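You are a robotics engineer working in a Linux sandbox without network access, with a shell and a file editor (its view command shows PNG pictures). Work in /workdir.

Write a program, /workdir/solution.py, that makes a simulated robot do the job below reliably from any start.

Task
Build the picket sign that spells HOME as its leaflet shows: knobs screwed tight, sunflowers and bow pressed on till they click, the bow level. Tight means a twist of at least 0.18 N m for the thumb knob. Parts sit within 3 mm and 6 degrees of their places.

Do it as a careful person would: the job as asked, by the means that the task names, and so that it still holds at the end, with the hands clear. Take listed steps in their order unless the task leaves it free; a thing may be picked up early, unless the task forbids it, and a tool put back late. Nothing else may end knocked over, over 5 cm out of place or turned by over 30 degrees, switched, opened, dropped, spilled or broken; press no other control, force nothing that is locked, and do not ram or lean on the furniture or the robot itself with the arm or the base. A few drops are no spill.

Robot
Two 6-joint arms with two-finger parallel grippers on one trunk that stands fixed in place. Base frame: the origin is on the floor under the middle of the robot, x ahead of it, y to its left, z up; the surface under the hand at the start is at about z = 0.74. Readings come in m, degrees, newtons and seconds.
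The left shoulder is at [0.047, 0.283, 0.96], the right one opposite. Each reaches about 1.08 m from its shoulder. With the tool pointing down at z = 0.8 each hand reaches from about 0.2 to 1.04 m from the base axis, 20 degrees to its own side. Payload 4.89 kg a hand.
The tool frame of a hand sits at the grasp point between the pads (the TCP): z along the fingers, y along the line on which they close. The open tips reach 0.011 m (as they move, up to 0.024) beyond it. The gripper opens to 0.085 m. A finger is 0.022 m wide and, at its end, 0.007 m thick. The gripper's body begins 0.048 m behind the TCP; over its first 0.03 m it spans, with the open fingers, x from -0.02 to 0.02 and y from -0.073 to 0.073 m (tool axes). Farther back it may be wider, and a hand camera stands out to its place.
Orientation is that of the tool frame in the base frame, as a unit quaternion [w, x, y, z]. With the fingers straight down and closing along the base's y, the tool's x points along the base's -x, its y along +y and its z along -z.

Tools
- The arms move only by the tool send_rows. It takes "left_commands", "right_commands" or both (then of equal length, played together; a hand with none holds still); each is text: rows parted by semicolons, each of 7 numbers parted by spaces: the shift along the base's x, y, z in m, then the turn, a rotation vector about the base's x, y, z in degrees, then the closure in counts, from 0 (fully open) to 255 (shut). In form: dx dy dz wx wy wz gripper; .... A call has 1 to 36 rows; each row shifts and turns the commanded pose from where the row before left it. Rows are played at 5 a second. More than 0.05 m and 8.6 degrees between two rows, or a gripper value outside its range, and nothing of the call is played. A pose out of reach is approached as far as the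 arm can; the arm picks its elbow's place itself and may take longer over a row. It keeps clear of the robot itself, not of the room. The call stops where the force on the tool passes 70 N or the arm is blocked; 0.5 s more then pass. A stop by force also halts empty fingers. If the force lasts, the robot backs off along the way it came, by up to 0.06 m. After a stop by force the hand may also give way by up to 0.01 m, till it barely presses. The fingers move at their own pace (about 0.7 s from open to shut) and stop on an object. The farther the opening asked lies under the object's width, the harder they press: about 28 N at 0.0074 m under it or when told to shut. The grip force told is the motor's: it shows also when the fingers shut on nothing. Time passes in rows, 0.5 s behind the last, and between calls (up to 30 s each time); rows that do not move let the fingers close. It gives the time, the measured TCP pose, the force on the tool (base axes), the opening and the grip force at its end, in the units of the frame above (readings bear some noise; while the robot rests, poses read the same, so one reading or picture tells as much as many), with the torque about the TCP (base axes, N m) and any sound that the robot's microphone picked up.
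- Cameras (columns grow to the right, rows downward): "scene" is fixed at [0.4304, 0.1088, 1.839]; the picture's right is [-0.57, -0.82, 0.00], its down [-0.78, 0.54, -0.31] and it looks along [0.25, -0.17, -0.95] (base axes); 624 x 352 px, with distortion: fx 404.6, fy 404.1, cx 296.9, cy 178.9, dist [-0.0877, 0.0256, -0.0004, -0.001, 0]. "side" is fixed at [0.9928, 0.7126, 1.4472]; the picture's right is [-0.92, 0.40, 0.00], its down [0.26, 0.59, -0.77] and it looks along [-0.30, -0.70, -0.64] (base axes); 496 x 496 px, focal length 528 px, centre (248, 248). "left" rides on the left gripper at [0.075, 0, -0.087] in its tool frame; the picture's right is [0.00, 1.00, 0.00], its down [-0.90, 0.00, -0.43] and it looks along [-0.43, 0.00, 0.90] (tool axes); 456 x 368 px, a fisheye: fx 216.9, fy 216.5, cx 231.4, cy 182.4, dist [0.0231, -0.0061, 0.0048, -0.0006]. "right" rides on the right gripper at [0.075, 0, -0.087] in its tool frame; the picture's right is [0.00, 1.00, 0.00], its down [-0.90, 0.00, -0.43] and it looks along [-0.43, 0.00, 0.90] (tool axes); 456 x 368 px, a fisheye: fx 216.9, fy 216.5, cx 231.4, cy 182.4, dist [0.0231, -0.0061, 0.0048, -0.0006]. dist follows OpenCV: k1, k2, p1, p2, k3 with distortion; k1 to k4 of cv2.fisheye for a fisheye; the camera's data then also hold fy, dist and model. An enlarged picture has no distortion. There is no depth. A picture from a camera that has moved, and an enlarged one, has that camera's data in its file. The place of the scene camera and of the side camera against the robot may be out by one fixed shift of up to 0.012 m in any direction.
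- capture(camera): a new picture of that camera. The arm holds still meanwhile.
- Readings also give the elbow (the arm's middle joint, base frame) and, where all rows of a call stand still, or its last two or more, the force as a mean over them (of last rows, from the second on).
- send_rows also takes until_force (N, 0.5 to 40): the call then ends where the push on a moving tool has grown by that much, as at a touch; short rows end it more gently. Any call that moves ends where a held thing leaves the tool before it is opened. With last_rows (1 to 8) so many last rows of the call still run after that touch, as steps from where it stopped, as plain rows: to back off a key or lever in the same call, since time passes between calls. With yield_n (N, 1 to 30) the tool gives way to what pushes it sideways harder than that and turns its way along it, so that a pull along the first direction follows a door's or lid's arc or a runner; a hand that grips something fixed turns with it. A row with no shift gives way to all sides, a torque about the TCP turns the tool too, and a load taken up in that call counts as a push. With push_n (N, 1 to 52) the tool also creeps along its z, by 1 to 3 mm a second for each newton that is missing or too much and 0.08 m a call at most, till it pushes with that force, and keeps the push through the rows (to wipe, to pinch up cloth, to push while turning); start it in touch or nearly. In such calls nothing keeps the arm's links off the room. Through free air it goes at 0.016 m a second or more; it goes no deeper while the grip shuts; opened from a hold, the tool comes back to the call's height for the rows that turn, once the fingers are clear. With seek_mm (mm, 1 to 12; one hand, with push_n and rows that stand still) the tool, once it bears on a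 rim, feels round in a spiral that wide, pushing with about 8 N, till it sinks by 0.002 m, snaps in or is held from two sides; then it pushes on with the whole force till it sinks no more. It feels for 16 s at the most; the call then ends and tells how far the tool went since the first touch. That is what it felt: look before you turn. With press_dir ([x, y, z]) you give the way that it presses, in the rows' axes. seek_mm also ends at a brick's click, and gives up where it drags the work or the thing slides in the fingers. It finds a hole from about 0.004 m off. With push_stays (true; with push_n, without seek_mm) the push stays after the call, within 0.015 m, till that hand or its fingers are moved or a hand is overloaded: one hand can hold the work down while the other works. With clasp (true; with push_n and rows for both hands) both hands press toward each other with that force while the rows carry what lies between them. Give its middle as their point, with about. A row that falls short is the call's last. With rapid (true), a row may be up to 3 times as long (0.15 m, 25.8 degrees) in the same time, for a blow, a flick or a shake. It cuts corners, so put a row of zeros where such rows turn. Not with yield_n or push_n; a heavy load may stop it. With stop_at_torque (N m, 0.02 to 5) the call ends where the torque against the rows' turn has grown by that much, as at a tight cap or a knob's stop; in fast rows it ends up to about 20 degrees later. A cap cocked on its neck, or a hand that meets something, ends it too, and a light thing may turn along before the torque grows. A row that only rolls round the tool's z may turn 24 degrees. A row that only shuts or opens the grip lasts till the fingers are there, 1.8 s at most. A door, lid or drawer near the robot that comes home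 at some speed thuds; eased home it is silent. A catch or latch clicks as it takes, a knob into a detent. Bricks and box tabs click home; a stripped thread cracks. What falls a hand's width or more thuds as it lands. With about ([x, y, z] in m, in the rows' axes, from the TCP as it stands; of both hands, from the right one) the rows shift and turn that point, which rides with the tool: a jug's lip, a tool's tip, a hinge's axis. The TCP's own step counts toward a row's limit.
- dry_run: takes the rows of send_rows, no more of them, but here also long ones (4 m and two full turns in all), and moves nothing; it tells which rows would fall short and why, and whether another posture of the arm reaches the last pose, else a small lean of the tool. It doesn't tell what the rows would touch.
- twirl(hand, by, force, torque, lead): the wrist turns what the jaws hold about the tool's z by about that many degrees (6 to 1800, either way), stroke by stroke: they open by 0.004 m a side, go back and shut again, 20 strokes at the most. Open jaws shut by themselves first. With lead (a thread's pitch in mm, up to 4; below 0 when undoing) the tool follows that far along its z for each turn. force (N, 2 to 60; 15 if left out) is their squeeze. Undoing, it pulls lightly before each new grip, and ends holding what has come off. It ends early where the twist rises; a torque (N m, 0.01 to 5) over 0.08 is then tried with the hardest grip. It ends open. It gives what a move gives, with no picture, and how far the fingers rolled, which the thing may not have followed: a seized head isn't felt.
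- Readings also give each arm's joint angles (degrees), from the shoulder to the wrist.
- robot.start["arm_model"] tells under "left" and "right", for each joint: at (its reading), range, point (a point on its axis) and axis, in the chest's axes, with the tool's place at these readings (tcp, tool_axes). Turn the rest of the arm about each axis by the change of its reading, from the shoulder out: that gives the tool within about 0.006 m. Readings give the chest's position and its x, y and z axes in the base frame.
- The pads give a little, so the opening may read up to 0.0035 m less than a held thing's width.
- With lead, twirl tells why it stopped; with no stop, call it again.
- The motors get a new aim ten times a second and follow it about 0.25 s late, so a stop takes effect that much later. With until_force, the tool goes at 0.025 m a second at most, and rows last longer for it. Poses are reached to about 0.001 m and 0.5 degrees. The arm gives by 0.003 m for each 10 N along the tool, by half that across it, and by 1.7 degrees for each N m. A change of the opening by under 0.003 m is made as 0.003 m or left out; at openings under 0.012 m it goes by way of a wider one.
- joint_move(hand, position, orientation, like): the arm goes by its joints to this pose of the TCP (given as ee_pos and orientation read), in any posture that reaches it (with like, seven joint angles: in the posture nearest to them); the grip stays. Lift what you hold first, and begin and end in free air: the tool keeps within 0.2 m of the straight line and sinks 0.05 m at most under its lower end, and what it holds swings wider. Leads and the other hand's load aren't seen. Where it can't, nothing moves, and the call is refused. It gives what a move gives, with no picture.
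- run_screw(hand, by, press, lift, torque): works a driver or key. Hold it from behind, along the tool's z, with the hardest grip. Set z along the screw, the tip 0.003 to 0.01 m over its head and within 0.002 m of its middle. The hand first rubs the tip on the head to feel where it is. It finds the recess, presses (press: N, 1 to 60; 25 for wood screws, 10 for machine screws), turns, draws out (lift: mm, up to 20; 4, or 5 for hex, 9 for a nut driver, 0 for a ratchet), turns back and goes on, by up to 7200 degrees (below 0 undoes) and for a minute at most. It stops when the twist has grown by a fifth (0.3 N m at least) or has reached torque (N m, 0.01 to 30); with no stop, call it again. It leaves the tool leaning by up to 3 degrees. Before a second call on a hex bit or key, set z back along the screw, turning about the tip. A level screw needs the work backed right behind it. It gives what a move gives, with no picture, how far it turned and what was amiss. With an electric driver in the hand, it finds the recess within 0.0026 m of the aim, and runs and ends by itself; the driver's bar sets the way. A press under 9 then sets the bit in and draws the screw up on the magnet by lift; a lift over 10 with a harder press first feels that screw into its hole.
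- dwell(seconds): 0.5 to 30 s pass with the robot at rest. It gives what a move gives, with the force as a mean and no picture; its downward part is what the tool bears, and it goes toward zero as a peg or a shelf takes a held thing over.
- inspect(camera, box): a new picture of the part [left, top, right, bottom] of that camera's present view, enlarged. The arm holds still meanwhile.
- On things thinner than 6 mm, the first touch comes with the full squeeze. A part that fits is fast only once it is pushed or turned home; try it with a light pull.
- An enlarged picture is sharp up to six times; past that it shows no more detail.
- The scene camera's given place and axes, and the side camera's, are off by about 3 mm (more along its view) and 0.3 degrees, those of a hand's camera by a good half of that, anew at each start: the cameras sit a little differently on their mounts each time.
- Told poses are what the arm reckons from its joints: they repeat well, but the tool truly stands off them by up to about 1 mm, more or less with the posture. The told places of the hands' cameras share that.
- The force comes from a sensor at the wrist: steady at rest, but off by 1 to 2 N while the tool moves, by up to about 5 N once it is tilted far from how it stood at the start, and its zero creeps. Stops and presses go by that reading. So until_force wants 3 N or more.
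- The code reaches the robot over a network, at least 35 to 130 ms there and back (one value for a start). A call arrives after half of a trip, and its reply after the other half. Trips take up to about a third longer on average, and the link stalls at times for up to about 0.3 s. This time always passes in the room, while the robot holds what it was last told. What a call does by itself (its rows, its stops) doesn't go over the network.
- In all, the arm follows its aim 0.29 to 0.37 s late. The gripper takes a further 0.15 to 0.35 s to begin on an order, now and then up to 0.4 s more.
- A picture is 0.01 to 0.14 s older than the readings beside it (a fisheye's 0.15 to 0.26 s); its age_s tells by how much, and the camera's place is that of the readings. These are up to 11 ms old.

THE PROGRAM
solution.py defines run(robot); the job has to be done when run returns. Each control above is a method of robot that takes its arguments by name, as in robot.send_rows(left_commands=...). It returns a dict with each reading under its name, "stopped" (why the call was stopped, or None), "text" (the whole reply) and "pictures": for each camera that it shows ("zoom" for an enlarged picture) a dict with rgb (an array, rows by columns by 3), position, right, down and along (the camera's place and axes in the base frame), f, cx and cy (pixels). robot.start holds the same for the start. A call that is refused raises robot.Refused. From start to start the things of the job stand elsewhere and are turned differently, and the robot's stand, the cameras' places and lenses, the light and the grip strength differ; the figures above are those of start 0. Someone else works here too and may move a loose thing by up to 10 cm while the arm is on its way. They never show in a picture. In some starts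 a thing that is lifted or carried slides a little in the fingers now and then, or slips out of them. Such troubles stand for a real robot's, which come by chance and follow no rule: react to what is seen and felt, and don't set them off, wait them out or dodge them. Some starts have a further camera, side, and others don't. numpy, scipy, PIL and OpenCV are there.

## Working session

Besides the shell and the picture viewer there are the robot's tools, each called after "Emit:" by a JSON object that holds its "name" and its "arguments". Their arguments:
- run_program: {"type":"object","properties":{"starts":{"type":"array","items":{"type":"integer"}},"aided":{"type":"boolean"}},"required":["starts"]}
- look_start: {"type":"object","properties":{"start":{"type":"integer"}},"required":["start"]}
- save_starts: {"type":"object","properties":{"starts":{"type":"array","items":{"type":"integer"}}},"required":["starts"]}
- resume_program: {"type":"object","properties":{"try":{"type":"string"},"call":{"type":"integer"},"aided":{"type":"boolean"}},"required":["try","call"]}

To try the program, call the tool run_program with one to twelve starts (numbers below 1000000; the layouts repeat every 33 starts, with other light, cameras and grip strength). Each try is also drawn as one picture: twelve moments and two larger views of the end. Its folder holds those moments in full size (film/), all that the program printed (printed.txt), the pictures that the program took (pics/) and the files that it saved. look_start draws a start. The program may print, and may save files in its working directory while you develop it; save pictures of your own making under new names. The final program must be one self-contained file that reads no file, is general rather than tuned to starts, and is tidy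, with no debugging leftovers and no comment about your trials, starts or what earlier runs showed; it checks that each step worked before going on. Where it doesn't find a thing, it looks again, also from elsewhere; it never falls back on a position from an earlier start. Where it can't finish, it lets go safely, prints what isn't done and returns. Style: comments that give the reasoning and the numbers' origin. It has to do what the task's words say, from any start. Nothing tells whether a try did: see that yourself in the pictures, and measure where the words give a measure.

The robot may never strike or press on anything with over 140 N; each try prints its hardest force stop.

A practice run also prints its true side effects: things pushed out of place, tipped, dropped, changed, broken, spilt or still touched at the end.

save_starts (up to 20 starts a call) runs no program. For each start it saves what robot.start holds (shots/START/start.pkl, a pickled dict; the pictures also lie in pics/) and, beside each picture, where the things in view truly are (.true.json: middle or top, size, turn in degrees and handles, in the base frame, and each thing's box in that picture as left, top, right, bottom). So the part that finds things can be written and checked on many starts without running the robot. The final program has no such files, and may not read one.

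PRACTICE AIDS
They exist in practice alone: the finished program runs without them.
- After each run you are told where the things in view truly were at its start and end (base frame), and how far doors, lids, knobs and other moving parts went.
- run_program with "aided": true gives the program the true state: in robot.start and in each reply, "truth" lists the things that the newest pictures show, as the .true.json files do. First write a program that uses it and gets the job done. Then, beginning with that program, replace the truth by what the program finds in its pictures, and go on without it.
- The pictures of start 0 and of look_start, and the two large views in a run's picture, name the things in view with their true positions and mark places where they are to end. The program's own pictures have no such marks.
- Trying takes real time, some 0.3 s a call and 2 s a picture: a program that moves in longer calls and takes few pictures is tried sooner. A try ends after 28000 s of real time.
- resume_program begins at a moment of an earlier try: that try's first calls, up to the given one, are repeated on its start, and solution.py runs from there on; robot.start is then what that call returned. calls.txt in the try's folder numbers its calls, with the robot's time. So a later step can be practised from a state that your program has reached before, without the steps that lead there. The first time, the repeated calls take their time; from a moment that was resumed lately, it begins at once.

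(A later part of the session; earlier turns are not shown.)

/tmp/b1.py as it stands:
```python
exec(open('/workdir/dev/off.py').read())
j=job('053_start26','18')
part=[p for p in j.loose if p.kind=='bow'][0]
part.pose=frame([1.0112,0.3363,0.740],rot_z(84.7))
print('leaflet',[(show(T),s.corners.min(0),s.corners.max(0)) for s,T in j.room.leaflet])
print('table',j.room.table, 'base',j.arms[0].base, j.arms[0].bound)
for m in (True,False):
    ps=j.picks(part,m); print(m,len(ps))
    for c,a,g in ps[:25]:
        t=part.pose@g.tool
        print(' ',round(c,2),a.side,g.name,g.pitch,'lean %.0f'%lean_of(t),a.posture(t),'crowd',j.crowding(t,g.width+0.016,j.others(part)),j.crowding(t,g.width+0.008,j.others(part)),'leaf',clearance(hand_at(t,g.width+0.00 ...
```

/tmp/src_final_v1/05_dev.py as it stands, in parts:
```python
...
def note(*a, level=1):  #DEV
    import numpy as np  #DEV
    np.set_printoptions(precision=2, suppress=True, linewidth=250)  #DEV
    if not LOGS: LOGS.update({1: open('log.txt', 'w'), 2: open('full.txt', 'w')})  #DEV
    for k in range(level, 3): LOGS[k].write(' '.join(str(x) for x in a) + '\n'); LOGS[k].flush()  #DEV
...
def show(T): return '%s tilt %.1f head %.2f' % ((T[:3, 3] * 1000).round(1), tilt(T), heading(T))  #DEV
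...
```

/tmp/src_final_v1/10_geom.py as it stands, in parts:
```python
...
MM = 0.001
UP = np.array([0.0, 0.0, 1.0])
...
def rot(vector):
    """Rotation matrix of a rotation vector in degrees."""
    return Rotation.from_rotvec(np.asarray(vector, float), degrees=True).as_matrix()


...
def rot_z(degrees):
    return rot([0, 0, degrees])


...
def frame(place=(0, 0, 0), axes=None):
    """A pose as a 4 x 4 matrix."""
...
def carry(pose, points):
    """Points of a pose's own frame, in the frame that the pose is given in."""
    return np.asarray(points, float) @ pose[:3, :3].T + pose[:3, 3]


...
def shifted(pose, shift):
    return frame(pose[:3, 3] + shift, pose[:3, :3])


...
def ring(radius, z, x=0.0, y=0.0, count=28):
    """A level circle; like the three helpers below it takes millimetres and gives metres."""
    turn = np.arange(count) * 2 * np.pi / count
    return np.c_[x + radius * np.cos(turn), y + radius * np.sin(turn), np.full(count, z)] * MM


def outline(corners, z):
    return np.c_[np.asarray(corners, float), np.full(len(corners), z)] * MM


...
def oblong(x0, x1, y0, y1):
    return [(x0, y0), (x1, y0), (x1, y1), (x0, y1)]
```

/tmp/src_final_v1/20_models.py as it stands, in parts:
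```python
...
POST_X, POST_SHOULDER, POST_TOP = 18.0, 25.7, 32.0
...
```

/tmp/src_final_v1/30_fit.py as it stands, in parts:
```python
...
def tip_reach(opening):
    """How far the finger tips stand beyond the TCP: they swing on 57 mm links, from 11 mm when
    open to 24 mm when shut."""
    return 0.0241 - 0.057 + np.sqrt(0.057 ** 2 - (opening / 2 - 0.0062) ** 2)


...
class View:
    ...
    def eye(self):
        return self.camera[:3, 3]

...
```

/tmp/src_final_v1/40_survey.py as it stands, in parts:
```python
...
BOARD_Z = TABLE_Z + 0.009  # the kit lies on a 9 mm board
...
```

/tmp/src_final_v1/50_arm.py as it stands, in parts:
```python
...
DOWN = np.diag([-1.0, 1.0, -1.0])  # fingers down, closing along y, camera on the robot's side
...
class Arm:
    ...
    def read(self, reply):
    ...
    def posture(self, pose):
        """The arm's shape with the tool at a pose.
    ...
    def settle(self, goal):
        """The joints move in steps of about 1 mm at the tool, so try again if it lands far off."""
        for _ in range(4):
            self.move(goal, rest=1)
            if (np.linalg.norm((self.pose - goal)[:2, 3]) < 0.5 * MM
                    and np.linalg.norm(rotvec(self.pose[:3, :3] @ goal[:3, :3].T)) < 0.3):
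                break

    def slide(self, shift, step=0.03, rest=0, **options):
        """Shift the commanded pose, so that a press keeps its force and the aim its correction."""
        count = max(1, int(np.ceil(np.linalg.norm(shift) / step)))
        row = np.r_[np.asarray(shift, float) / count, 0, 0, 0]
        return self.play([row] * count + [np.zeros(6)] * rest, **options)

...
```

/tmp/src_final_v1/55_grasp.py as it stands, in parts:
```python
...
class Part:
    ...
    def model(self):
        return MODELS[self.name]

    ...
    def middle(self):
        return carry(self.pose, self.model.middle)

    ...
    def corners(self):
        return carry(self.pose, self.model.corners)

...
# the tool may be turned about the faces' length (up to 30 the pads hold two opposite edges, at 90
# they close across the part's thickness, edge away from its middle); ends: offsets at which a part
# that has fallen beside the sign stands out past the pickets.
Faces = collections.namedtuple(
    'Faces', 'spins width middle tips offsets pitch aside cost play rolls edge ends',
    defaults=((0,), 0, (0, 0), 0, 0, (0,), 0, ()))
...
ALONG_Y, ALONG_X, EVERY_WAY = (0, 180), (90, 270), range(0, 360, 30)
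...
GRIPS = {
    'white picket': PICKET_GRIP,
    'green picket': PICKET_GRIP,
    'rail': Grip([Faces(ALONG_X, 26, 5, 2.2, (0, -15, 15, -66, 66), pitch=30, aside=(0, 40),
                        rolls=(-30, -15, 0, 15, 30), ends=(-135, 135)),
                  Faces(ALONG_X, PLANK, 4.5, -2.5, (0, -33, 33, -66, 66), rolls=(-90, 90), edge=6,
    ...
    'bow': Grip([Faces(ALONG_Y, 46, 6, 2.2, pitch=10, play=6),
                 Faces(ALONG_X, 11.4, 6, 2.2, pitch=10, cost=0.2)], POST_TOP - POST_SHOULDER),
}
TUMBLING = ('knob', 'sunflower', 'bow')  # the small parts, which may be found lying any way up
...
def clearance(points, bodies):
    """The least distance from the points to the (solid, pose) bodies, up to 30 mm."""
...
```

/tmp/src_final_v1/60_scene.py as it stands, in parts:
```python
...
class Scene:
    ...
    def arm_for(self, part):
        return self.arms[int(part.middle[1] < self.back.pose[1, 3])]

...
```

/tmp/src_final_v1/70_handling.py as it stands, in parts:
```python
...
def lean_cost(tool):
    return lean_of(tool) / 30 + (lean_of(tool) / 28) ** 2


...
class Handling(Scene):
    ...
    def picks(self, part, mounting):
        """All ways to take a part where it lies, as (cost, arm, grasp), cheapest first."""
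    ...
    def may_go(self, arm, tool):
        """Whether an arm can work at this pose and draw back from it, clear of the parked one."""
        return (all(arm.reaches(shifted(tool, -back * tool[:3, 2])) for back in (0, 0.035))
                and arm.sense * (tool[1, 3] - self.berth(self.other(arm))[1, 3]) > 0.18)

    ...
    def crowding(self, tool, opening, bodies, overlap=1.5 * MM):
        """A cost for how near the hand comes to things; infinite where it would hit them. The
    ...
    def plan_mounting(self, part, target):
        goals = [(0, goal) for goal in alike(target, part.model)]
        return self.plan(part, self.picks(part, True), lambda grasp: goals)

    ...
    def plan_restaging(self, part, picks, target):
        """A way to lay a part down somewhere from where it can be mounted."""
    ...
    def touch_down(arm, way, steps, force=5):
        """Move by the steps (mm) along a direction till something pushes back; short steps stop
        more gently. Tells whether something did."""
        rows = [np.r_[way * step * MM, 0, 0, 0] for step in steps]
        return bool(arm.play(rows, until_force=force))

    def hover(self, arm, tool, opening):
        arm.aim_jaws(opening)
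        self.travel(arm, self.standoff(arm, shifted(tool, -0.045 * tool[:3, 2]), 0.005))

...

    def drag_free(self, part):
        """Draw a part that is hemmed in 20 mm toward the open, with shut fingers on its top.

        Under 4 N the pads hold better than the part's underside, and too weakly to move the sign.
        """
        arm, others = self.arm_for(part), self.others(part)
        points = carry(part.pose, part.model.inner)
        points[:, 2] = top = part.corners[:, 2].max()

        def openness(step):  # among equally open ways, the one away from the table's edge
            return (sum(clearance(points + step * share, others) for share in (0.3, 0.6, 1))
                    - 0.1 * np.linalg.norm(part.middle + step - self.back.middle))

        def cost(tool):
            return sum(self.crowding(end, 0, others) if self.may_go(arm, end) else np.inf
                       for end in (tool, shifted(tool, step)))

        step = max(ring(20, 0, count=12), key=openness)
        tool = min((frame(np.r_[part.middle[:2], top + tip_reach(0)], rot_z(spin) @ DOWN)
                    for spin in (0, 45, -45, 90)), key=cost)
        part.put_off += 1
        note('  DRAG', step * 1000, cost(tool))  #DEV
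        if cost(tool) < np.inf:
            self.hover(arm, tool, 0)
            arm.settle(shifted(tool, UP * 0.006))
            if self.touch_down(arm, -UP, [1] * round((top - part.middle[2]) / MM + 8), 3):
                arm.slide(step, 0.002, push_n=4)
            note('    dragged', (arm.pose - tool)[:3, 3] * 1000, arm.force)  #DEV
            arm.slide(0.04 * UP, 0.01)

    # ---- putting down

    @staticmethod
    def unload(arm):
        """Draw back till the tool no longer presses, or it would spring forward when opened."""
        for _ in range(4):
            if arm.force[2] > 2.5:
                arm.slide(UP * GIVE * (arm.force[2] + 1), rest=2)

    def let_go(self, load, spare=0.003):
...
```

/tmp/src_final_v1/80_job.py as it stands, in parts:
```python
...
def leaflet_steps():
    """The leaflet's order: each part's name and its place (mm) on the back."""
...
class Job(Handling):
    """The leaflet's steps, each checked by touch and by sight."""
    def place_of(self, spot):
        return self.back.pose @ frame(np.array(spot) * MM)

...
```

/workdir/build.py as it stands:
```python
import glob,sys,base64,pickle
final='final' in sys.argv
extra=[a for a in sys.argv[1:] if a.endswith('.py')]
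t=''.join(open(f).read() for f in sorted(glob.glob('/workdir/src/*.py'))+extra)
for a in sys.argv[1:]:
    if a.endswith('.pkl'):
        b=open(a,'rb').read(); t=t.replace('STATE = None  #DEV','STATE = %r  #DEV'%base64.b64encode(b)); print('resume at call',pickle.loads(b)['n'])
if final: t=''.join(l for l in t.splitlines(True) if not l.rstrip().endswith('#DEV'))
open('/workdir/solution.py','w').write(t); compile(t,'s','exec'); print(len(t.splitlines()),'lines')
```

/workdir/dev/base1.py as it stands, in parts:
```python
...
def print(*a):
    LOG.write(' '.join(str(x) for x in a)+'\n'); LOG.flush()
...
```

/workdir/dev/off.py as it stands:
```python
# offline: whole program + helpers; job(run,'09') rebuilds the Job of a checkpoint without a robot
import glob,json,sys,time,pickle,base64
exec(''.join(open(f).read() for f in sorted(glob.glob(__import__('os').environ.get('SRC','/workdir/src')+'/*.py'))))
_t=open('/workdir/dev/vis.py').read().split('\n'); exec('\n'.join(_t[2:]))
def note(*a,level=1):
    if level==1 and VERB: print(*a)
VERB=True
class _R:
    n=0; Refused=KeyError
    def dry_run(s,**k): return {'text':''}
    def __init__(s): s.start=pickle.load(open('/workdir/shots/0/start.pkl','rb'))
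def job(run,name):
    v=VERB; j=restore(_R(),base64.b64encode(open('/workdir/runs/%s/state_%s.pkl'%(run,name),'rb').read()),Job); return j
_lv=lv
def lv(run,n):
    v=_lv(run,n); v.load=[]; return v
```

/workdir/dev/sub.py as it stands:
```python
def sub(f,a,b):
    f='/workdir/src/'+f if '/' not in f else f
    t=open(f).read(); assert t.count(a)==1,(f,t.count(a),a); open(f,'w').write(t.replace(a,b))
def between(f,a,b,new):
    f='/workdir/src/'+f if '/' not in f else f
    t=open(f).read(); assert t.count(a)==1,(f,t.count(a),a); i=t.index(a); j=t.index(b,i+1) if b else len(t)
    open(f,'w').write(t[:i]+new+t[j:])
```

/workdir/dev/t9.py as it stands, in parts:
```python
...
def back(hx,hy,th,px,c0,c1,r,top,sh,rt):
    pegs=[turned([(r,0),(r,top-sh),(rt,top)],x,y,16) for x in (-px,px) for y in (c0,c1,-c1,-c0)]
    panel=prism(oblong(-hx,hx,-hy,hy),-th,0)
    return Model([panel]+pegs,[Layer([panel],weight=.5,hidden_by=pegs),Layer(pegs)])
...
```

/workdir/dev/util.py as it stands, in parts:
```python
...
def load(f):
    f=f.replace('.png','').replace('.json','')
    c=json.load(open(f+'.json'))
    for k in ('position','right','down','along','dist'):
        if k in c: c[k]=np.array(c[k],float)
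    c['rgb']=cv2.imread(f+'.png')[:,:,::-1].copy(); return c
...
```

View /workdir/dev/t.png

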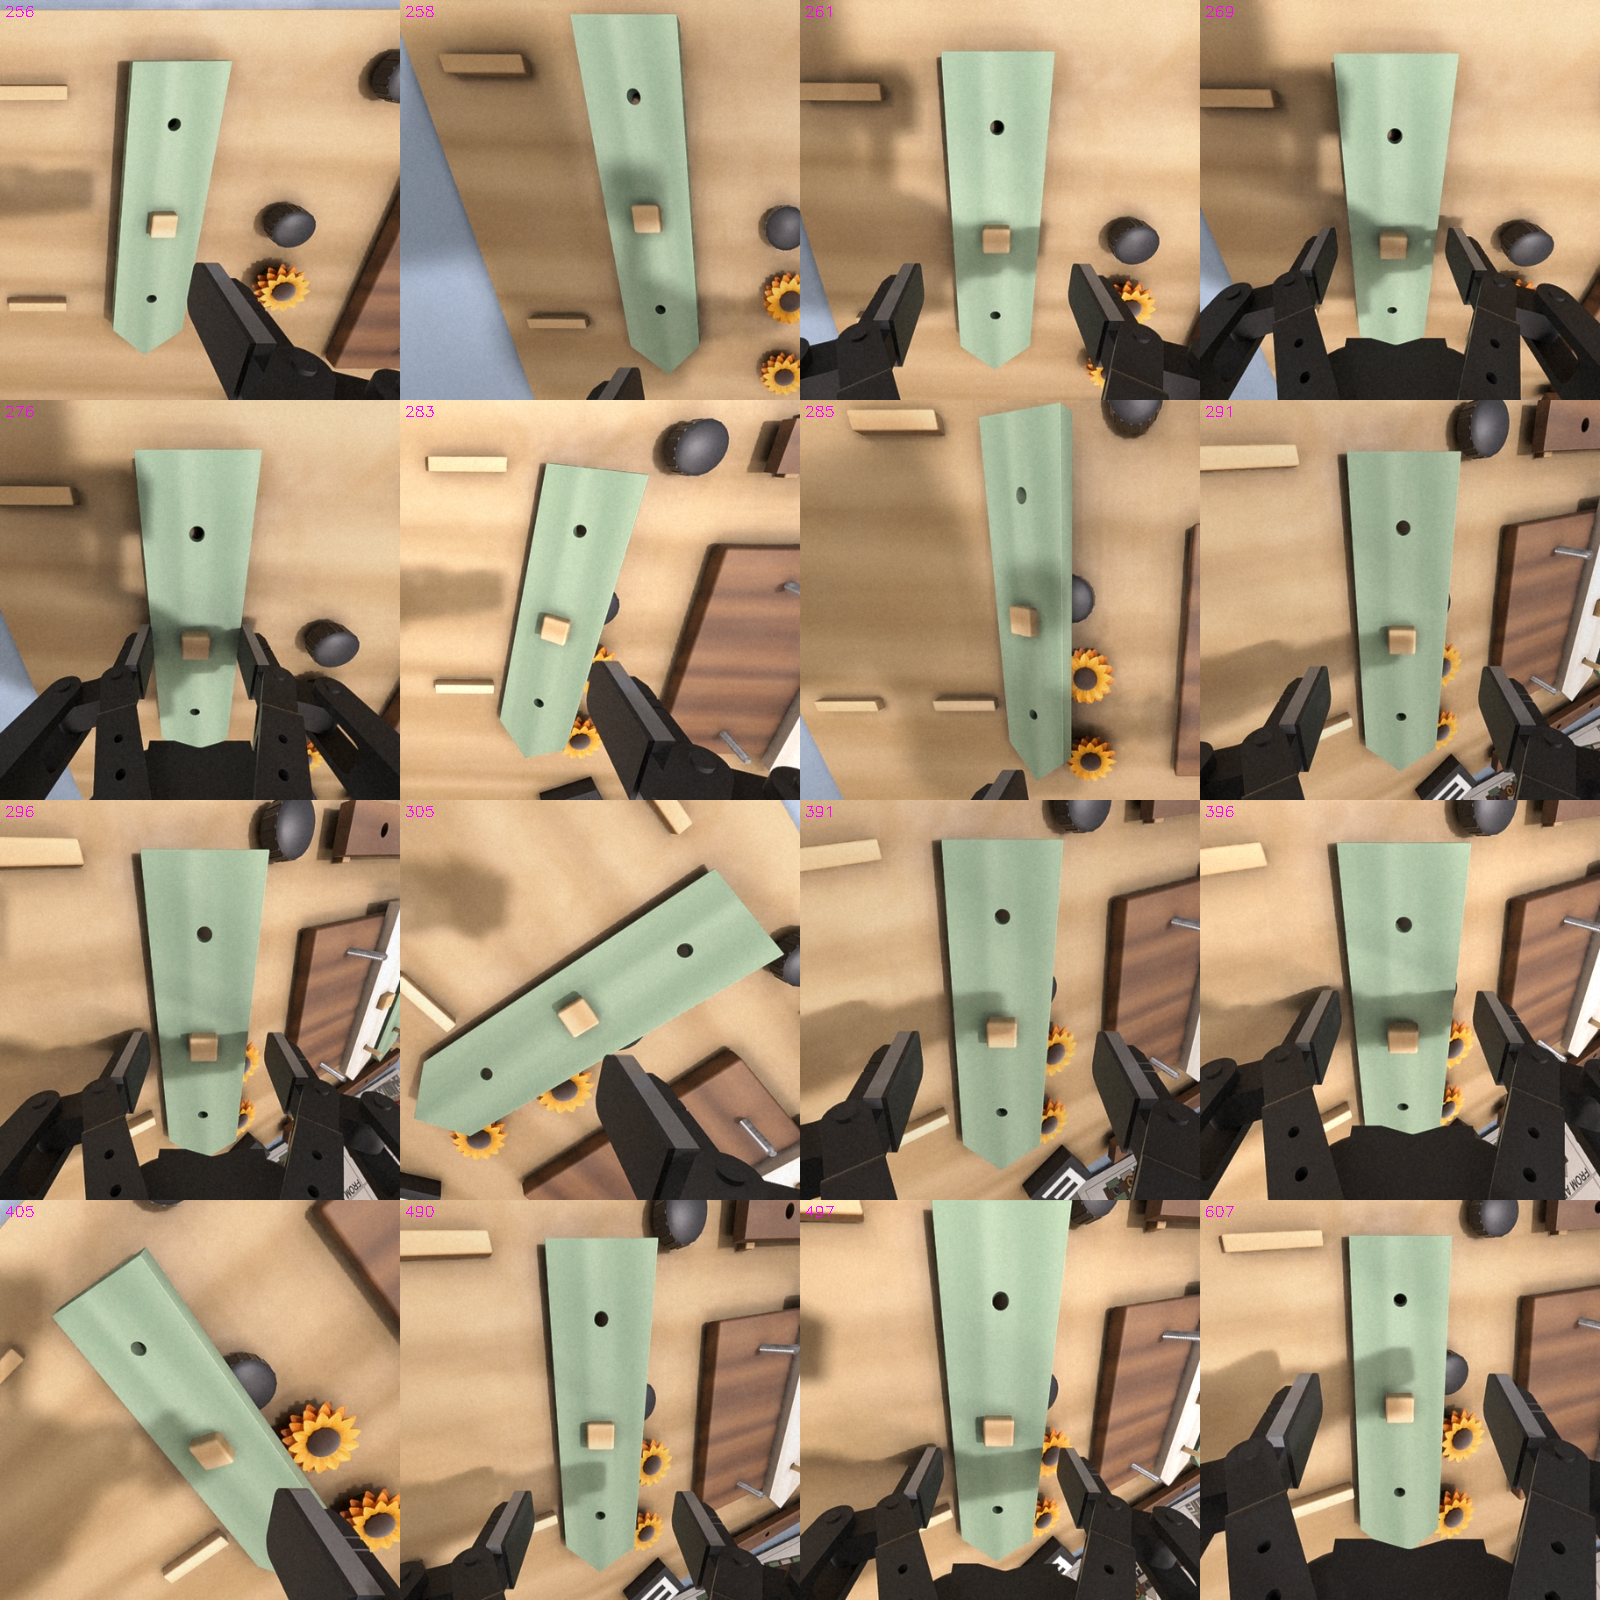

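```bash
cd /workdir; cat dev/sub.py; cat dev/x_one.py; ls dev; cat src/05_dev.py | sed -n 1,80p; grep -n "def tip_reach" -A8 src/*.py
```

```text
def sub(f,a,b):
    f='/workdir/src/'+f if '/' not in f else f
    t=open(f).read(); assert t.count(a)==1,(f,t.count(a),a); open(f,'w').write(t.replace(a,b))
def between(f,a,b,new):
    f='/workdir/src/'+f if '/' not in f else f
    t=open(f).read(); assert t.count(a)==1,(f,t.count(a),a); i=t.index(a); j=t.index(b,i+1) if b else len(t)
    open(f,'w').write(t[:i]+new+t[j:])


STOP = 6
C0.pkl
ba.py
base0.py
base1.py
brief.sh
edges.py
ev.sh
lg.sh
mkat.py
mkdrop.py
motif.py
motif2.py
mounts11.pkl
off.py
pics.py
raw.py
redo.py
relocate.py
roll.py
s1.txt
s2.txt
seated.py
seated2.py
slips.py
src_014
src_before_tidy
stock.py
sub.py
t.png
t.py
t1.py
t10.py
t105.py
t11.py
t2.py
t3.py
t4.py
t5.py
t6.py
t7.py
t8.py
t9.py
tumb.py
tumb2.py
tumble_test.py
undef.py
unused.py
util.py
vis.py
x_a.py
x_drops.py
x_dry.py
x_face.py
x_faults.py
x_flip.py
x_look.py
x_one.py
x_slips.py
x_survey.py
import pickle, os, time, base64  #DEV
LOGS = {}  #DEV
SHOTS = []  #DEV
def note(*a, level=1):  #DEV
    import numpy as np  #DEV
    np.set_printoptions(precision=2, suppress=True, linewidth=250)  #DEV
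    if not LOGS: LOGS.update({1: open('log.txt', 'w'), 2: open('full.txt', 'w')})  #DEV
    for k in range(level, 3): LOGS[k].write(' '.join(str(x) for x in a) + '\n'); LOGS[k].flush()  #DEV
def keep(arm, shot, view):  #DEV
    view.number = len(SHOTS); SHOTS.append(0)  #DEV
    pickle.dump(dict(shot={k: v for k, v in shot.items() if k != 'rgb'}, jpg=cv2.imencode('.png', shot['rgb'])[1].tobytes(), mount=arm.mount, opening=arm.opening, tool=arm.pose, tint=arm.tint, side=arm.side, time=arm.reply['time_s']), open('v%03d.pkl' % view.number, 'wb'))  #DEV
    note('    view', view.number, level=2)  #DEV
def show(T): return '%s tilt %.1f head %.2f' % ((T[:3, 3] * 1000).round(1), tilt(T), heading(T))  #DEV
def extras(reply): return {k: v for k, v in reply.items() if not k.startswith(('left', 'right', 'chest', 'text', 'pictures', 'arm_model', 'time_s', 'truth')) and v is not None}  #DEV
class Counted:  #DEV
    def __init__(self, robot): self.r, self.start, self.Refused, self.n = robot, robot.start, robot.Refused, 0  #DEV
    def __getattr__(self, name):  #DEV
        def call(**k): self.n += 1; return getattr(self.r, name)(**k)  #DEV
        return call  #DEV
def checkpoint(job, name):  #DEV
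    part = lambda p: dict(p.__dict__, failed=[])  #DEV
    d = dict(n=job.robot.n, beds=job.beds, arms=[{k: (v if k != 'lens' else dict(v, rgb=v['rgb'].shape)) for k, v in a.__dict__.items() if k not in ('robot', 'reply')} for a in job.arms], room=dict(table=job.room.table, board=job.room.board, leaflet=[(s.corners, p) for s, p in job.room.leaflet]), back=part(job.back), loose=[part(p) for p in job.loose], mounted=[part(p) for p in job.mounted])  #DEV
    pickle.dump(d, open('state_%s.pkl' % name, 'wb')); note('checkpoint', name, 'call', d['n'])  #DEV
def restore(robot, blob, cls):  #DEV
    d = pickle.loads(base64.b64decode(blob)); job = cls.__new__(cls); job.robot = robot; robot.n = d['n']; job.beds = d.get('beds', [])  #DEV
    def make(cls, fields): o = cls.__new__(cls); o.__dict__.update(fields); return o  #DEV
    def part(fields): p = Part(fields['kind'], fields['pose']); p.__dict__.update(fields); return p  #DEV
    job.arms = [make(Arm, dict({'level': 140, **a}, robot=robot, load=None, heard='', lens=dict(a['lens'], rgb=np.zeros(a['lens']['rgb'], np.uint8)))) for a in d['arms']]  #DEV
    for a in job.arms: a.read(robot.start)  #DEV
    job.room = make(Room, dict(d['room'], leaflet=[(Solid(c), p) for c, p in d['room']['leaflet']]))  #DEV
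    job.back, job.loose, job.mounted = part(d['back']), [part(p) for p in d['loose']], [part(p) for p in d['mounted']]  #DEV
    return job  #DEV
STATE = None  #DEV
src/30_fit.py:5:def tip_reach(opening):
src/30_fit.py-6-    """How far the finger tips stand beyond the TCP: they swing on 57 mm links, from 11 mm when
src/30_fit.py-7-    open to 24 mm when shut."""
src/30_fit.py-8-    return 0.0241 - 0.057 + np.sqrt(0.057 ** 2 - (opening / 2 - 0.0062) ** 2)
src/30_fit.py-9-
src/30_fit.py-10-
src/30_fit.py-11-def gripper_solids(opening):
src/30_fit.py-12-    """Pads, finger links and body in the tool frame."""
src/30_fit.py-13-    y, tip = opening / 2 / MM, tip_reach(opening) / MM
```

```bash
cd /workdir; cp -r src /tmp/src_before_lobe; python3 - <<'E'
exec(open('/workdir/dev/sub.py').read())
sub('55_grasp.py',"""                 Faces(ALONG_X, 11.4, 6, 2.2, pitch=10, cost=0.2)], POST_TOP - POST_SHOULDER),
""","""                 Faces(ALONG_X, 11.4, 6, 2.2, pitch=10, cost=0.2),  # its knot
                 Faces(ALONG_X, 14.8, 6, 2.2, (), cost=1, ends=(-18, 18))],  # one of its lobes
                POST_TOP - POST_SHOULDER),
""")
sub('55_grasp.py',"""# they close across the part's thickness, edge away from its middle); ends: offsets at which a part
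# that has fallen beside the sign stands out past the pickets.
""","""# they close across the part's thickness, edge away from its middle); ends: further offsets, for a
# part whose middle lies too near the sign or the leaflet.
""")
between('70_handling.py','    def drag_free(self, part):','    # ---- putting down','''    def drag_free(self, part):
        """Draw a part that is hemmed in 20 mm toward the open, with shut fingers on its top.

        Under 4 N the pads hold better than the part's underside, and too weakly to move the sign.
        """
        arm, others = self.arm_for(part), self.others(part) + self.room.leaflet
        points = carry(part.pose, part.model.inner)
        points[:, 2] = top = part.corners[:, 2].max()
        bearing = arm.posture(frame(part.middle, DOWN)).bearing

        def openness(step):  # among equally open ways, the one away from the table's edge
            return (sum(clearance(points + step * share, others) for share in (0.3, 0.6, 1))
                    - 0.1 * np.linalg.norm(part.middle + step - self.back.middle))

        def on_top(lean, spin):  # a leaning hand reaches farther; its tips' lowest edge then bears
            axes = rot_z(bearing) @ rot([0, -lean, 0]) @ rot_z(spin) @ DOWN
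            tips = outline(oblong(-11, 11, -7, 7), tip_reach(0) / MM) @ axes.T
            edge = tips[tips[:, 2] < tips[:, 2].min() + MM].mean(0)
            return frame(np.r_[part.middle[:2], top] - edge, axes)

        def cost(tool):
            return lean_cost(tool) + sum(
                self.crowding(end, 0, others) if self.may_go(arm, end) else np.inf
                for end in (tool, shifted(tool, step)))

        step = max(ring(20, 0, count=12), key=openness)
        tool = min(itertools.starmap(on_top, itertools.product((0, 10, 20), range(-90, 91, 45))),
                   key=cost)
        part.put_off += 1
        note('  DRAG', step * 1000, cost(tool), show(tool))  #DEV
        if cost(tool) < np.inf:
            self.hover(arm, tool, 0)
            arm.settle(shifted(tool, UP * 0.006))
            if self.touch_down(arm, -UP, [1] * round((top - part.middle[2]) / MM + 8), 3):
                arm.slide(step, 0.002, push_n=4)
            note('    dragged', (arm.pose - tool)[:3, 3] * 1000, arm.force)  #DEV
            arm.slide(0.04 * UP, 0.01)

''')
E
cat >> /tmp/b1.py <<'E'
t0=time.time()
target=j.place_of(leaflet_steps()[-1][1])
p=j.plan_mounting(part,target); print('mount',p.cost)
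p=j.plan_restaging(part,j.picks(part,False),target); print('restage',p.cost,p.grasp and (p.grasp.name,p.grasp.pitch,p.opening,show(p.goal)),time.time()-t0)
j.hover=lambda *a: 1/0
try: j.drag_free(part)
except ZeroDivisionError: pass
E
python3 /tmp/b1.py 2>&1 | sed 's/np.float64//g; s/Posture([^a-z]*stretch=(\(0.[0-9][0-9][0-9]\).*) crowd/\1 crowd/' | cut -c1-230; grep "checkpoint 18" runs/053_start26/log.txt
```

```text
leaflet [('[936.5  73.  740. ] tilt 0.00 head -6.20', array([ 0.    , -0.2118,  0.    ]), array([0.3   , 0.2118, 0.265 ]))]
table [[ 0.497 -0.596]
 [ 1.295 -0.596]
 [ 1.295  0.661]
 [ 0.497  0.661]] base [0.06   0.4201 0.96  ] 0.758
True 1
  1.07 left (270, 11.4, 0, 0, [0.0, 0.0, 0.0]) -10 lean 10 0.980 crowd inf inf leaf -0.009051769880930816
False 11
  0.67 left (270, 11.4, 0, 0, [0.0, 0.0, 0.0]) -10 lean 10 0.980 crowd inf inf leaf -0.009051769880930816
  1.39 left (270, 11.4, 0, 0, [0.0, 0.0, 0.0]) -20 lean 20 0.930 crowd inf inf leaf -0.003575484920221028
  2.07 left (270, 14.8, 0, -18, [0.0, 0.0, 0.0]) -10 lean 10 0.958 crowd inf inf leaf -0.00195862789496968
  2.36 left (270, 11.4, 0, 0, [0.0, 0.0, 0.0]) -30 lean 30 0.889 crowd inf inf leaf -0.000994468460347897
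  2.79 left (270, 14.8, 0, -18, [0.0, 0.0, 0.0]) -20 lean 20 0.908 crowd inf inf leaf 0.0018568651675605488
  2.79 left (270, 14.8, 0, 18, [0.0, 0.0, 0.0]) -20 lean 20 0.953 crowd inf inf leaf -0.009231807813740112
  3.59 left (270, 11.4, 0, 0, [0.0, 0.0, 0.0]) -40 lean 40 0.859 crowd inf inf leaf -0.000993372138245241
  3.76 left (270, 14.8, 0, -18, [0.0, 0.0, 0.0]) -30 lean 30 0.866 crowd inf inf leaf 0.0047498589706674865
  3.76 left (270, 14.8, 0, 18, [0.0, 0.0, 0.0]) -30 lean 30 0.911 crowd inf inf leaf -0.006825726739706162
  4.99 left (270, 14.8, 0, -18, [0.0, 0.0, 0.0]) -40 lean 40 0.836 crowd inf inf leaf 0.006445732869411355
  4.99 left (270, 14.8, 0, 18, [0.0, 0.0, 0.0]) -40 lean 40 0.881 crowd inf inf leaf -0.004350823122499736
mount inf
restage inf None 1.2841227054595947
  DRAG [-17.3205 -10.       0.    ] 1.1768707482993197 [1009.65  336.22  776.42] tilt 160.00 head 93.03
checkpoint 18 call 827
```

```bash
cd /workdir; cat > /tmp/b2.py <<'E'
exec(open('/workdir/dev/off.py').read())
j=job('053_start26','18')
part=[p for p in j.loose if p.kind=='bow'][0]
target=j.place_of(leaflet_steps()[-1][1])
j.hover=lambda *a: 1/0
full=list(GRIPS['bow'].faces)
for k in range(4):
    pose=frame([1.0112-0.0173*k,0.3363-0.01*k,0.740],rot_z(84.7))
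    for faces in (full,full[:2]):
        GRIPS['bow'].faces=faces; part.pose=pose
        p=j.plan_mounting(part,target); q=j.plan_restaging(part,j.picks(part,False),target)
        print(k,len(faces),'mount',round(p.cost,1),p.grasp and (p.grasp.name,p.grasp.pitch),'restage',round(q.cost,1),q.grasp and (q.grasp.name,q.grasp.pitch))
    try: j.drag_free(part)
    except ZeroDivisionError: pass
E
python3 /tmp/b2.py 2>&1 | sed 's/np.float64//g'| cut -c1-230
```

```text
0 3 mount inf None restage inf None
0 2 mount inf None restage inf None
  DRAG [-17.3205 -10.       0.    ] 1.1768707482993197 [1009.65  336.22  776.42] tilt 160.00 head 93.03
1 3 mount inf None restage 10.4 ((270, 14.8, 0, -18, [0.0, 0.0, 0.0]), -30)
1 2 mount inf None restage inf None
  DRAG [-20.   0.   0.] 1.0221828223437273 [996.66 326.42 776.32] tilt 170.00 head 92.47
2 3 mount inf None restage 7.1 ((270, 14.8, 0, -18, [0.0, 0.0, 0.0]), -20)
2 2 mount inf None restage inf None
  DRAG [-17.3205  10.       0.    ] 1.176870748299319 [975.05 316.25 776.42] tilt 160.00 head 91.89
3 3 mount 1.8 ((0, 46, 0, 0, [0.0, 0.0, 0.0]), 10) restage 1.6 ((0, 46, 0, 0, [0.0, 0.0, 0.0]), 10)
3 2 mount 1.8 ((0, 46, 0, 0, [0.0, 0.0, 0.0]), 10) restage 1.6 ((0, 46, 0, 0, [0.0, 0.0, 0.0]), 10)
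  DRAG [ 0. 20.  0.] 1.0890609983171007 [959.3  306.3  775.46] tilt 180.00 head 136.29
```

```bash
cd /workdir; python3 - <<'E'
exec(open('/workdir/dev/sub.py').read())
sub('70_handling.py',"""        def openness(step):  # among equally open ways, the one away from the table's edge
            return (sum(clearance(points + step * share, others) for share in (0.3, 0.6, 1))
                    - 0.1 * np.linalg.norm(part.middle + step - self.back.middle))
""","""        def openness(step):  # among equally open ways, the one toward the arm's half of the board
            return (sum(clearance(points + step * share, others) for share in (0.3, 0.6, 1))
                    - 0.1 * np.linalg.norm(part.middle + step - half))
""")
sub('70_handling.py',"""        bearing = arm.posture(frame(part.middle, DOWN)).bearing

""","""        bearing = arm.posture(frame(part.middle, DOWN)).bearing
        half = self.back.middle + [0, 0.3 * arm.sense, 0]

""")
E
sed -i 's/1.0112-0.0173\*k,0.3363-0.01\*k/1.0112-0.02*k,0.3363/' /tmp/b2.py; python3 /tmp/b2.py 2>&1 | sed 's/np.float64//g'| cut -c1-230; printf "\n\nSTOP = 99\n" > dev/x_one.py; python3 build.py dev/x_one.py runs/053_start26/state_18.pkl
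```

```text
0 3 mount inf None restage inf None
0 2 mount inf None restage inf None
  DRAG [-20.   0.   0.] 1.1768707482993197 [1009.65  336.22  776.42] tilt 160.00 head 93.03
1 3 mount inf None restage 5.6 ((270, 14.8, 0, -18, [0.0, 0.0, 0.0]), -20)
1 2 mount inf None restage inf None
  DRAG [-20.   0.   0.] 0.4608843537414966 [993.96 336.45 776.32] tilt 170.00 head 93.10
2 3 mount 0.4 ((0, 46, 0, 0, [0.0, 0.0, 0.0]), 0) restage 0.2 ((0, 46, 0, 0, [0.0, 0.0, 0.0]), 0)
2 2 mount 0.4 ((0, 46, 0, 0, [0.0, 0.0, 0.0]), 0) restage 0.2 ((0, 46, 0, 0, [0.0, 0.0, 0.0]), 0)
  DRAG [-20.   0.   0.] 0.0 [971.2  336.3  775.46] tilt 180.00 head 93.17
3 3 mount 0.4 ((0, 46, 0, 0, [0.0, 0.0, 0.0]), 0) restage 0.2 ((0, 46, 0, 0, [0.0, 0.0, 0.0]), 0)
3 2 mount 0.4 ((0, 46, 0, 0, [0.0, 0.0, 0.0]), 0) restage 0.2 ((0, 46, 0, 0, [0.0, 0.0, 0.0]), 0)
  DRAG [-20.   0.   0.] 0.0 [951.2  336.3  775.46] tilt 180.00 head 93.24
resume at call 827
2622 lines
```

Emit:
{"name": "resume_program", "arguments": {"try": "053_start26", "call": 827}}

```text
start 26: the program ran to its end; ended at 1899 s after 165 calls; force stops 0; side effects: none; picture: runs/055_start26/film.png
truly, at the start (base frame, m): sign back middle [0.7, 0.035, 0.769], turned -90.0 degrees; white picket middle [0.647, 0.42, 0.765], turned -90.0 degrees; green picket middle [0.67, 0.335, 0.763], turned 97.0 degrees; white picket middle [0.647, -0.265, 0.765], turned -90.0 degrees; green picket middle [0.702, -0.396, 0.76], turned -66.0 degrees; cross rail middle [0.547, 0.035, 0.761], turned -90.0 degrees; cross rail middle [0.85, 0.035, 0.761], turned -90.0 degrees; letter h plaque middle [0.832, 0.348, 0.757], turned -91.0 degrees; wreath plaque middle [0.82, 0.42, 0.765], turned -90.0 degrees; letter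 m plaque middle [0.941, -0.277, 0.748], turned 114.0 degrees; letter e plaque middle [0.851, -0.16, 0.757], turned -62.0 degrees; thumb knob middle [0.571, 0.235, 0.758], turned 34.0 degrees; sunflower button middle [0.701, 0.232, 0.759], turned 82.0 degrees; thumb knob middle [0.625, 0.245, 0.758], turned -90.0 degrees; sunflower button middle [0.755, 0.245, 0.759], turned -90.0 degrees; thumb knob middle [0.548, -0.143, 0.758], turned 11.0 degrees
truly, at the end (base frame, m): sign back middle [0.698, 0.037, 0.769], turned -90.0 degrees; white picket middle [0.696, 0.135, 0.771], turned -91.0 degrees; green picket middle [0.696, 0.07, 0.771], turned -90.0 degrees; white picket middle [0.696, 0.004, 0.771], turned -90.0 degrees; green picket middle [0.696, -0.062, 0.771], turned -90.0 degrees; cross rail middle [0.622, 0.037, 0.776], turned -90.0 degrees; cross rail middle [0.747, 0.036, 0.776], turned -90.0 degrees; letter h plaque middle [0.685, 0.135, 0.78], turned -91.0 degrees; wreath plaque middle [0.685, 0.07, 0.788], turned -90.0 degrees; letter m plaque middle [0.685, 0.004, 0.78], turned -90.0 degrees; letter e plaque middle [0.685, -0.062, 0.78], turned -90.0 degrees; thumb knob middle [0.623, 0.136, 0.79], turned 8.0 degrees; sunflower button middle [0.747, 0.07, 0.792], turned 81.0 degrees; thumb knob middle [0.747, 0.136, 0.79], turned -112.0 degrees; sunflower button middle [0.623, 0.07, 0.792], turned -90.0 degrees; thumb knob middle [0.622, -0.062, 0.79], turned -16.0 degrees
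The sign is finished.
```

```bash
cd /workdir; grep -v -E "shows|poses|refind" runs/055_start26/log.txt | cut -c1-220; ls runs/052_start26/ | head -3; python3 - <<'E'
import pickle
d=pickle.load(open('/workdir/runs/053_start26/state_03.pkl','rb'))
print(d['n'],[(p['kind'],(p['pose'][:3,3]*1000).round()) for p in d['loose']][:3], d['back']['pose'][:3,3])
E
```

```text
checkpoint 18 call 827
STEP 18 bow (18.0, 33.0, 34.7) t 1713.2
  located bow [1011.2  336.2  740.2] tilt 0.0 head 84.68 share 0.87 views 0 
  NO PLAN
  located bow [1011.7  336.3  739.3] tilt 0.2 head 84.57 share 0.84 views 3 
  NO PLAN
  located bow [1011.   336.3  740.4] tilt 0.1 head 84.62 share 0.88 views 6 
  NO PLAN
  located bow [1011.1  336.   740.2] tilt 0.0 head 84.63 share 0.86 views 9 
  DRAG [-20.   0.   0.] 1.1768707482993197 [1009.5  335.9  776.7] tilt 160.0 head 93.02
    dragged [-18.01  -0.24  -1.77] [4.  1.7 6.4]
  located bow [999.7 337.  739.1] tilt 0.1 head 84.28 share 0.84 views 12 
  plan RESTAGE left (270, 14.8, 0, -18, [0.0, -0.0, 0.0]) pitch -20 open 31 cost 7.3 goal [706.5 246.4 749. ] tilt 0.0 head 89.62
    refit [999.4 336.9 739.7] tilt 0.3 head 84.26
    refit [999.4 336.9 739.8] tilt 0.4 head 84.27
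    gripped 0.0153 31.4 hold [-13.    0.5  34.5] tilt 159.9 head 89.82
    in hand 17 shift [-0.88  0.35  0.  ] turn [-0.01  0.32 -0.83] share 0.84 w 0.0153
    in hand 18 shift [ 0.25 -0.05 -0.34] turn [-0.03  0.26  0.01] share 0.88 w 0.0153
  located bow [706.2 246.5 748.6] tilt 0.0 head 90.19 share 0.80 views 19 
  plan direct left (180, 46, 0, 0, [0.0, -0.0, 0.0]) pitch 0 open 62 cost 0.4 goal [703.3  69.4 797.7] tilt 0.0 head 179.62
    refit [706.3 246.6 748.2] tilt 0.1 head 90.23
    refit [706.3 246.5 748.4] tilt 0.1 head 90.22
    gripped 0.0459 31.3 hold [-0.  -0.  23.8] tilt 179.8 head -0.38
    in hand 24 shift [-0.23 -0.09 -0.08] turn [ 0.03  0.03 -0.51] share 0.73 w 0.0459
    sign [25] [-0.61  0.57  0.01] turn 0.13 share 0.59 404
    in hand 26 shift [-0.13  0.09 -0.13] turn [-0.   -0.83  0.22] share 0.92 w 0.0459
    host 27 [-0.05 -0.12 -0.  ] share 0.79 152 
    down: height 0.2 off [0.22 0.15] force [-0.1  0.2  1.6] True 
    press: sunk 1.7 force [-2.6   1.34 17.02] snap
    sign [28] [0.11 0.09 0.12] turn -0.07 share 0.64 568
    check 29 [-1.02  0.67] turn -0.24 shares [0.74]
    sign [31, 32] [-0.22 -0.04  0.14] turn -0.07 share 0.61 578
    sign [33, 34] [ 0.56 -0.36 -0.06] turn 0.02 share 0.59 519
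calls.txt
film
film.png
144 [('rail', array([847.,  34., 757.])), ('rail', array([545.,  34., 757.])), ('green picket', array([ 693., -400.,  757.]))] [0.68720787 0.03505189 0.763     ]
```

```bash
cd /workdir; cat > dev/x_pk.py <<'E'


STOP = 4
_do = Job.do_step
def _step(self, name, spot):
    for p in self.loose:
        if p.kind == 'green picket':
            p.pose = frame([0.65, -0.21, BOARD_Z], np.eye(3))
    return _do(self, name, spot)
Job.do_step = _step
E
python3 build.py dev/x_pk.py runs/053_start26/state_03.pkl; sed -n 238,246p runs/052_start26/calls.txt
```

```text
resume at call 144
2629 lines
238 356.4 s send_rows
239 358.1 s send_rows
240 358.2 s inspect
241 360.1 s send_rows
242 361.7 s send_rows
243 363.2 s send_rows
244 365.5 s send_rows
245 365.6 s capture
246 368.1 s send_rows
```

Emit:
{"name": "resume_program", "arguments": {"try": "052_start26", "call": 244}}

```text
start 26: the program ran to its end; ended at 515 s after 176 calls; force stops 0; side effects: none; picture: runs/056_start26/film.png
truly, at the start (base frame, m): sign back middle [0.7, 0.035, 0.769], turned -90.0 degrees; white picket middle [0.647, 0.42, 0.765], turned -90.0 degrees; green picket middle [0.67, 0.335, 0.763], turned 97.0 degrees; white picket middle [0.647, -0.265, 0.765], turned -90.0 degrees; green picket middle [0.702, -0.396, 0.76], turned -66.0 degrees; cross rail middle [0.547, 0.035, 0.761], turned -90.0 degrees; cross rail middle [0.85, 0.035, 0.761], turned -90.0 degrees; letter h plaque middle [0.832, 0.348, 0.757], turned -91.0 degrees; wreath plaque middle [0.82, 0.42, 0.765], turned -90.0 degrees; letter m plaque middle [0.941, -0.277, 0.748], turned 114.0 degrees; letter e plaque middle [0.851, -0.16, 0.757], turned -62.0 degrees; thumb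 knob middle [0.571, 0.235, 0.758], turned 34.0 degrees; sunflower button middle [0.701, 0.232, 0.759], turned 82.0 degrees; thumb knob middle [0.625, 0.245, 0.758], turned -90.0 degrees; sunflower button middle [0.755, 0.245, 0.759], turned -90.0 degrees; thumb knob middle [0.548, -0.143, 0.758], turned 11.0 degrees
truly, at the end (base frame, m): sign back middle [0.7, 0.033, 0.769], turned -90.0 degrees; white picket middle [0.699, 0.132, 0.771], turned -90.0 degrees; green picket middle [0.699, 0.066, 0.771], turned -90.0 degrees; white picket middle [0.698, 0.001, 0.771], turned -90.0 degrees; green picket middle [0.698, -0.066, 0.771], turned -90.0 degrees; cross rail middle [0.547, 0.035, 0.761], turned -90.0 degrees; cross rail middle [0.85, 0.035, 0.761], turned -90.0 degrees; letter h plaque middle [0.832, 0.348, 0.757], turned -91.0 degrees; wreath plaque middle [0.82, 0.42, 0.765], turned -90.0 degrees; letter m plaque middle [0.941, -0.277, 0.748], turned 114.0 degrees; letter e plaque middle [0.851, -0.16, 0.757], turned -62.0 degrees; thumb knob middle [0.571, 0.235, 0.758], turned 34.0 degrees; sunflower button middle [0.701, 0.232, 0.759], turned 82.0 degrees; thumb knob middle [0.625, 0.245, 0.758], turned -90.0 degrees; sunflower button middle [0.755, 0.245, 0.759], turned -90.0 degrees; thumb knob middle [0.548, -0.143, 0.758], turned 11.0 degrees
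Not mounted: rail, rail, knob, knob, knob, knob, sunflower, sunflower, sunflower, sunflower, H, wreath, M, E, bow
```

```bash
cd /workdir; grep -v -E "shows|poses|refind|flat |beside" runs/056_start26/log.txt | cut -c1-220 | head -50; grep -B4 -A2 -E "WRONG" runs/056_start26/full.txt | cut -c1-220 | head -40; sed -n 1,12p runs/056_start26/full.txt | cut -c1-260
```

```text
checkpoint 03 call 144
STEP 3 green picket (0, -99.0, 0) t 365.5
  located green picket [ 652.9 -202.4  762.2] tilt 28.9 head -5.02 share 0.80 views 0 
  plan direct right (0, 52, 0, 0, [-0.0, 1.9, 3.5]) pitch 0 open 68 cost 4.5 goal [686.8 -63.9 763. ] tilt 0.0 head -0.24
    refit [ 652.9 -202.6  761.7] tilt 28.9 head -5.05
    refit [ 652.9 -202.6  761.7] tilt 28.9 head -5.05
    gripped 0.0405 1.2 hold [ 0.5 -1.9 26.6] tilt 179.8 head 179.96
    WRONG WIDTH
  located green picket [ 654.1 -195.2  762.7] tilt 30.2 head -5.31 share 0.82 views 5 
  plan direct right (0, 52, 0, 20, [0.0, 2.0, 3.5]) pitch 0 open 68 cost 6.0 goal [686.8 -63.9 763. ] tilt 0.0 head -0.24
    refit [ 654.1 -195.2  762.4] tilt 30.2 head -5.32
    refit [ 654.1 -195.2  762.5] tilt 30.1 head -5.33
    gripped 0.0524 31.0 hold [19.8 -2.1 25.7] tilt 179.6 head 179.94
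    in hand 10 shift [0.46 0.01 0.39] turn [ 0.01  0.27 -0.51] share 0.88 w 0.0524
    sign [11] [ 0.16  0.09 -0.06] turn -0.04 share 0.78 340
    in hand 12 shift [-0.01 -0.03  0.2 ] turn [-0.13 -0.01  0.01] share 0.90 w 0.0524
    host 13 [ 0.23 -0.24  0.  ] share 0.79 92 
    DROPPED at [686.9 -61.4 767.9] tilt 0.3 head -0.47 453.8
  located green picket [687.  -66.7 763.3] tilt 2.8 head -0.39 share 0.68 views 14 
  plan direct right (0, 52, 0, 0, [0.0, 0.0, 0.0]) pitch 0 open 68 cost 2.5 goal [686.9 -63.9 763. ] tilt 0.0 head -0.28
    refit [686.9 -66.6 763.2] tilt 1.5 head -0.40
    refit [687.  -66.5 763.2] tilt 1.1 head -0.40
    gripped 0.052 30.8 hold [-0.4 -0.8 23.3] tilt 179.3 head -179.72
    in hand 19 shift [ 0.14  0.15 -0.03] turn [0.03 0.03 0.01] share 0.79 w 0.052
    sign [20] [-0.08 -2.02  0.04] turn -0.23 share 0.76 338
    in hand 21 shift [-0.04 -0.02 -0.26] turn [0.11 0.   0.01] share 0.82 w 0.052
    host 22 [ 0.23 -0.2   0.  ] share 0.77 85 
    down: height 0.9 off [-0.51 -0.02] force [0.  0.2 0.6] True 
    sign [23] [-0.25  0.27 -0.02] turn 0.04 share 0.74 539
    check 24 [-0.01 -0.4 ] turn 0.16 shares [0.82]
    r 387.8 [ 651.4 -213.3  785.6] f [0.6 0.8 0. ] tq [-0.11  0.07  0.11] w 0.0683 
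    r 388.9 [ 652.3 -213.9  784.3] f [0.5 1.1 0. ] tq [-0.16  0.04  0.1 ] w 0.0683 
    r 390.3 [ 652.4 -213.9  785.9] f [0.5 0.6 1.3] tq [-0.09  0.04  0.08] w 0.0405 
    gripped 0.0405 1.2 hold [ 0.5 -1.9 26.6] tilt 179.8 head 179.96
    WRONG WIDTH
    r 391.8 [ 652.3 -214.1  784.7] f [0.6 0.9 0.6] tq [-0.14  0.06  0.09] w 0.0683 
    r 393.1 [ 650.9 -233.   821. ] f [ 0.2  1.3 -0.1] tq [-0.17  0.01  0.07] w 0.0687 
    l 365.5 [ 420.6  518.9 1020.3] f [ 0.2  0.1 -0.5] tq [-0.03  0.02  0.  ] w 0.0847 
    r 365.5 [ 683.3 -162.6  916.9] f [ 0.2  0.2 -0.3] tq [-0.03  0.06  0.  ] w 0.0853 
checkpoint 03 call 144
STEP 3 green picket (0, -99.0, 0) t 365.5
    r 367.4 [ 661.2 -209.7  916.6] f [-0.1  0.3 -0.3] tq [-0.12  0.05  0.01] w 0.0853 
    view 0
    refind [(0.9, [-7.0, 6.0], 355.0, 'green picket')]
    r 369.8 [ 625.7 -264.8  874.7] f [ 0.1  0.3 -0.4] tq [-0.06  0.03  0.01] w 0.0853 
    view 1
    r 372.2 [ 706.  -145.   873.6] f [ 0.2  0.6 -0.1] tq [-0.07 -0.05  0.02] w 0.0853 
    view 2
      beside 0.28 0.27
```

```bash
cd /workdir; printf 'def run(robot):\n    print(robot.start["text"][:900])\n' > solution.py; sed -n 466,477p runs/052_start26/calls.txt
```

```text
466 495.6 s send_rows
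467 495.6 s inspect
468 501.0 s send_rows
469 502.1 s send_rows
470 503.2 s send_rows
471 504.3 s send_rows
472 505.3 s send_rows
473 508.2 s send_rows
474 510.9 s send_rows
475 512.3 s send_rows
476 515.0 s send_rows
477 515.1 s capture
```

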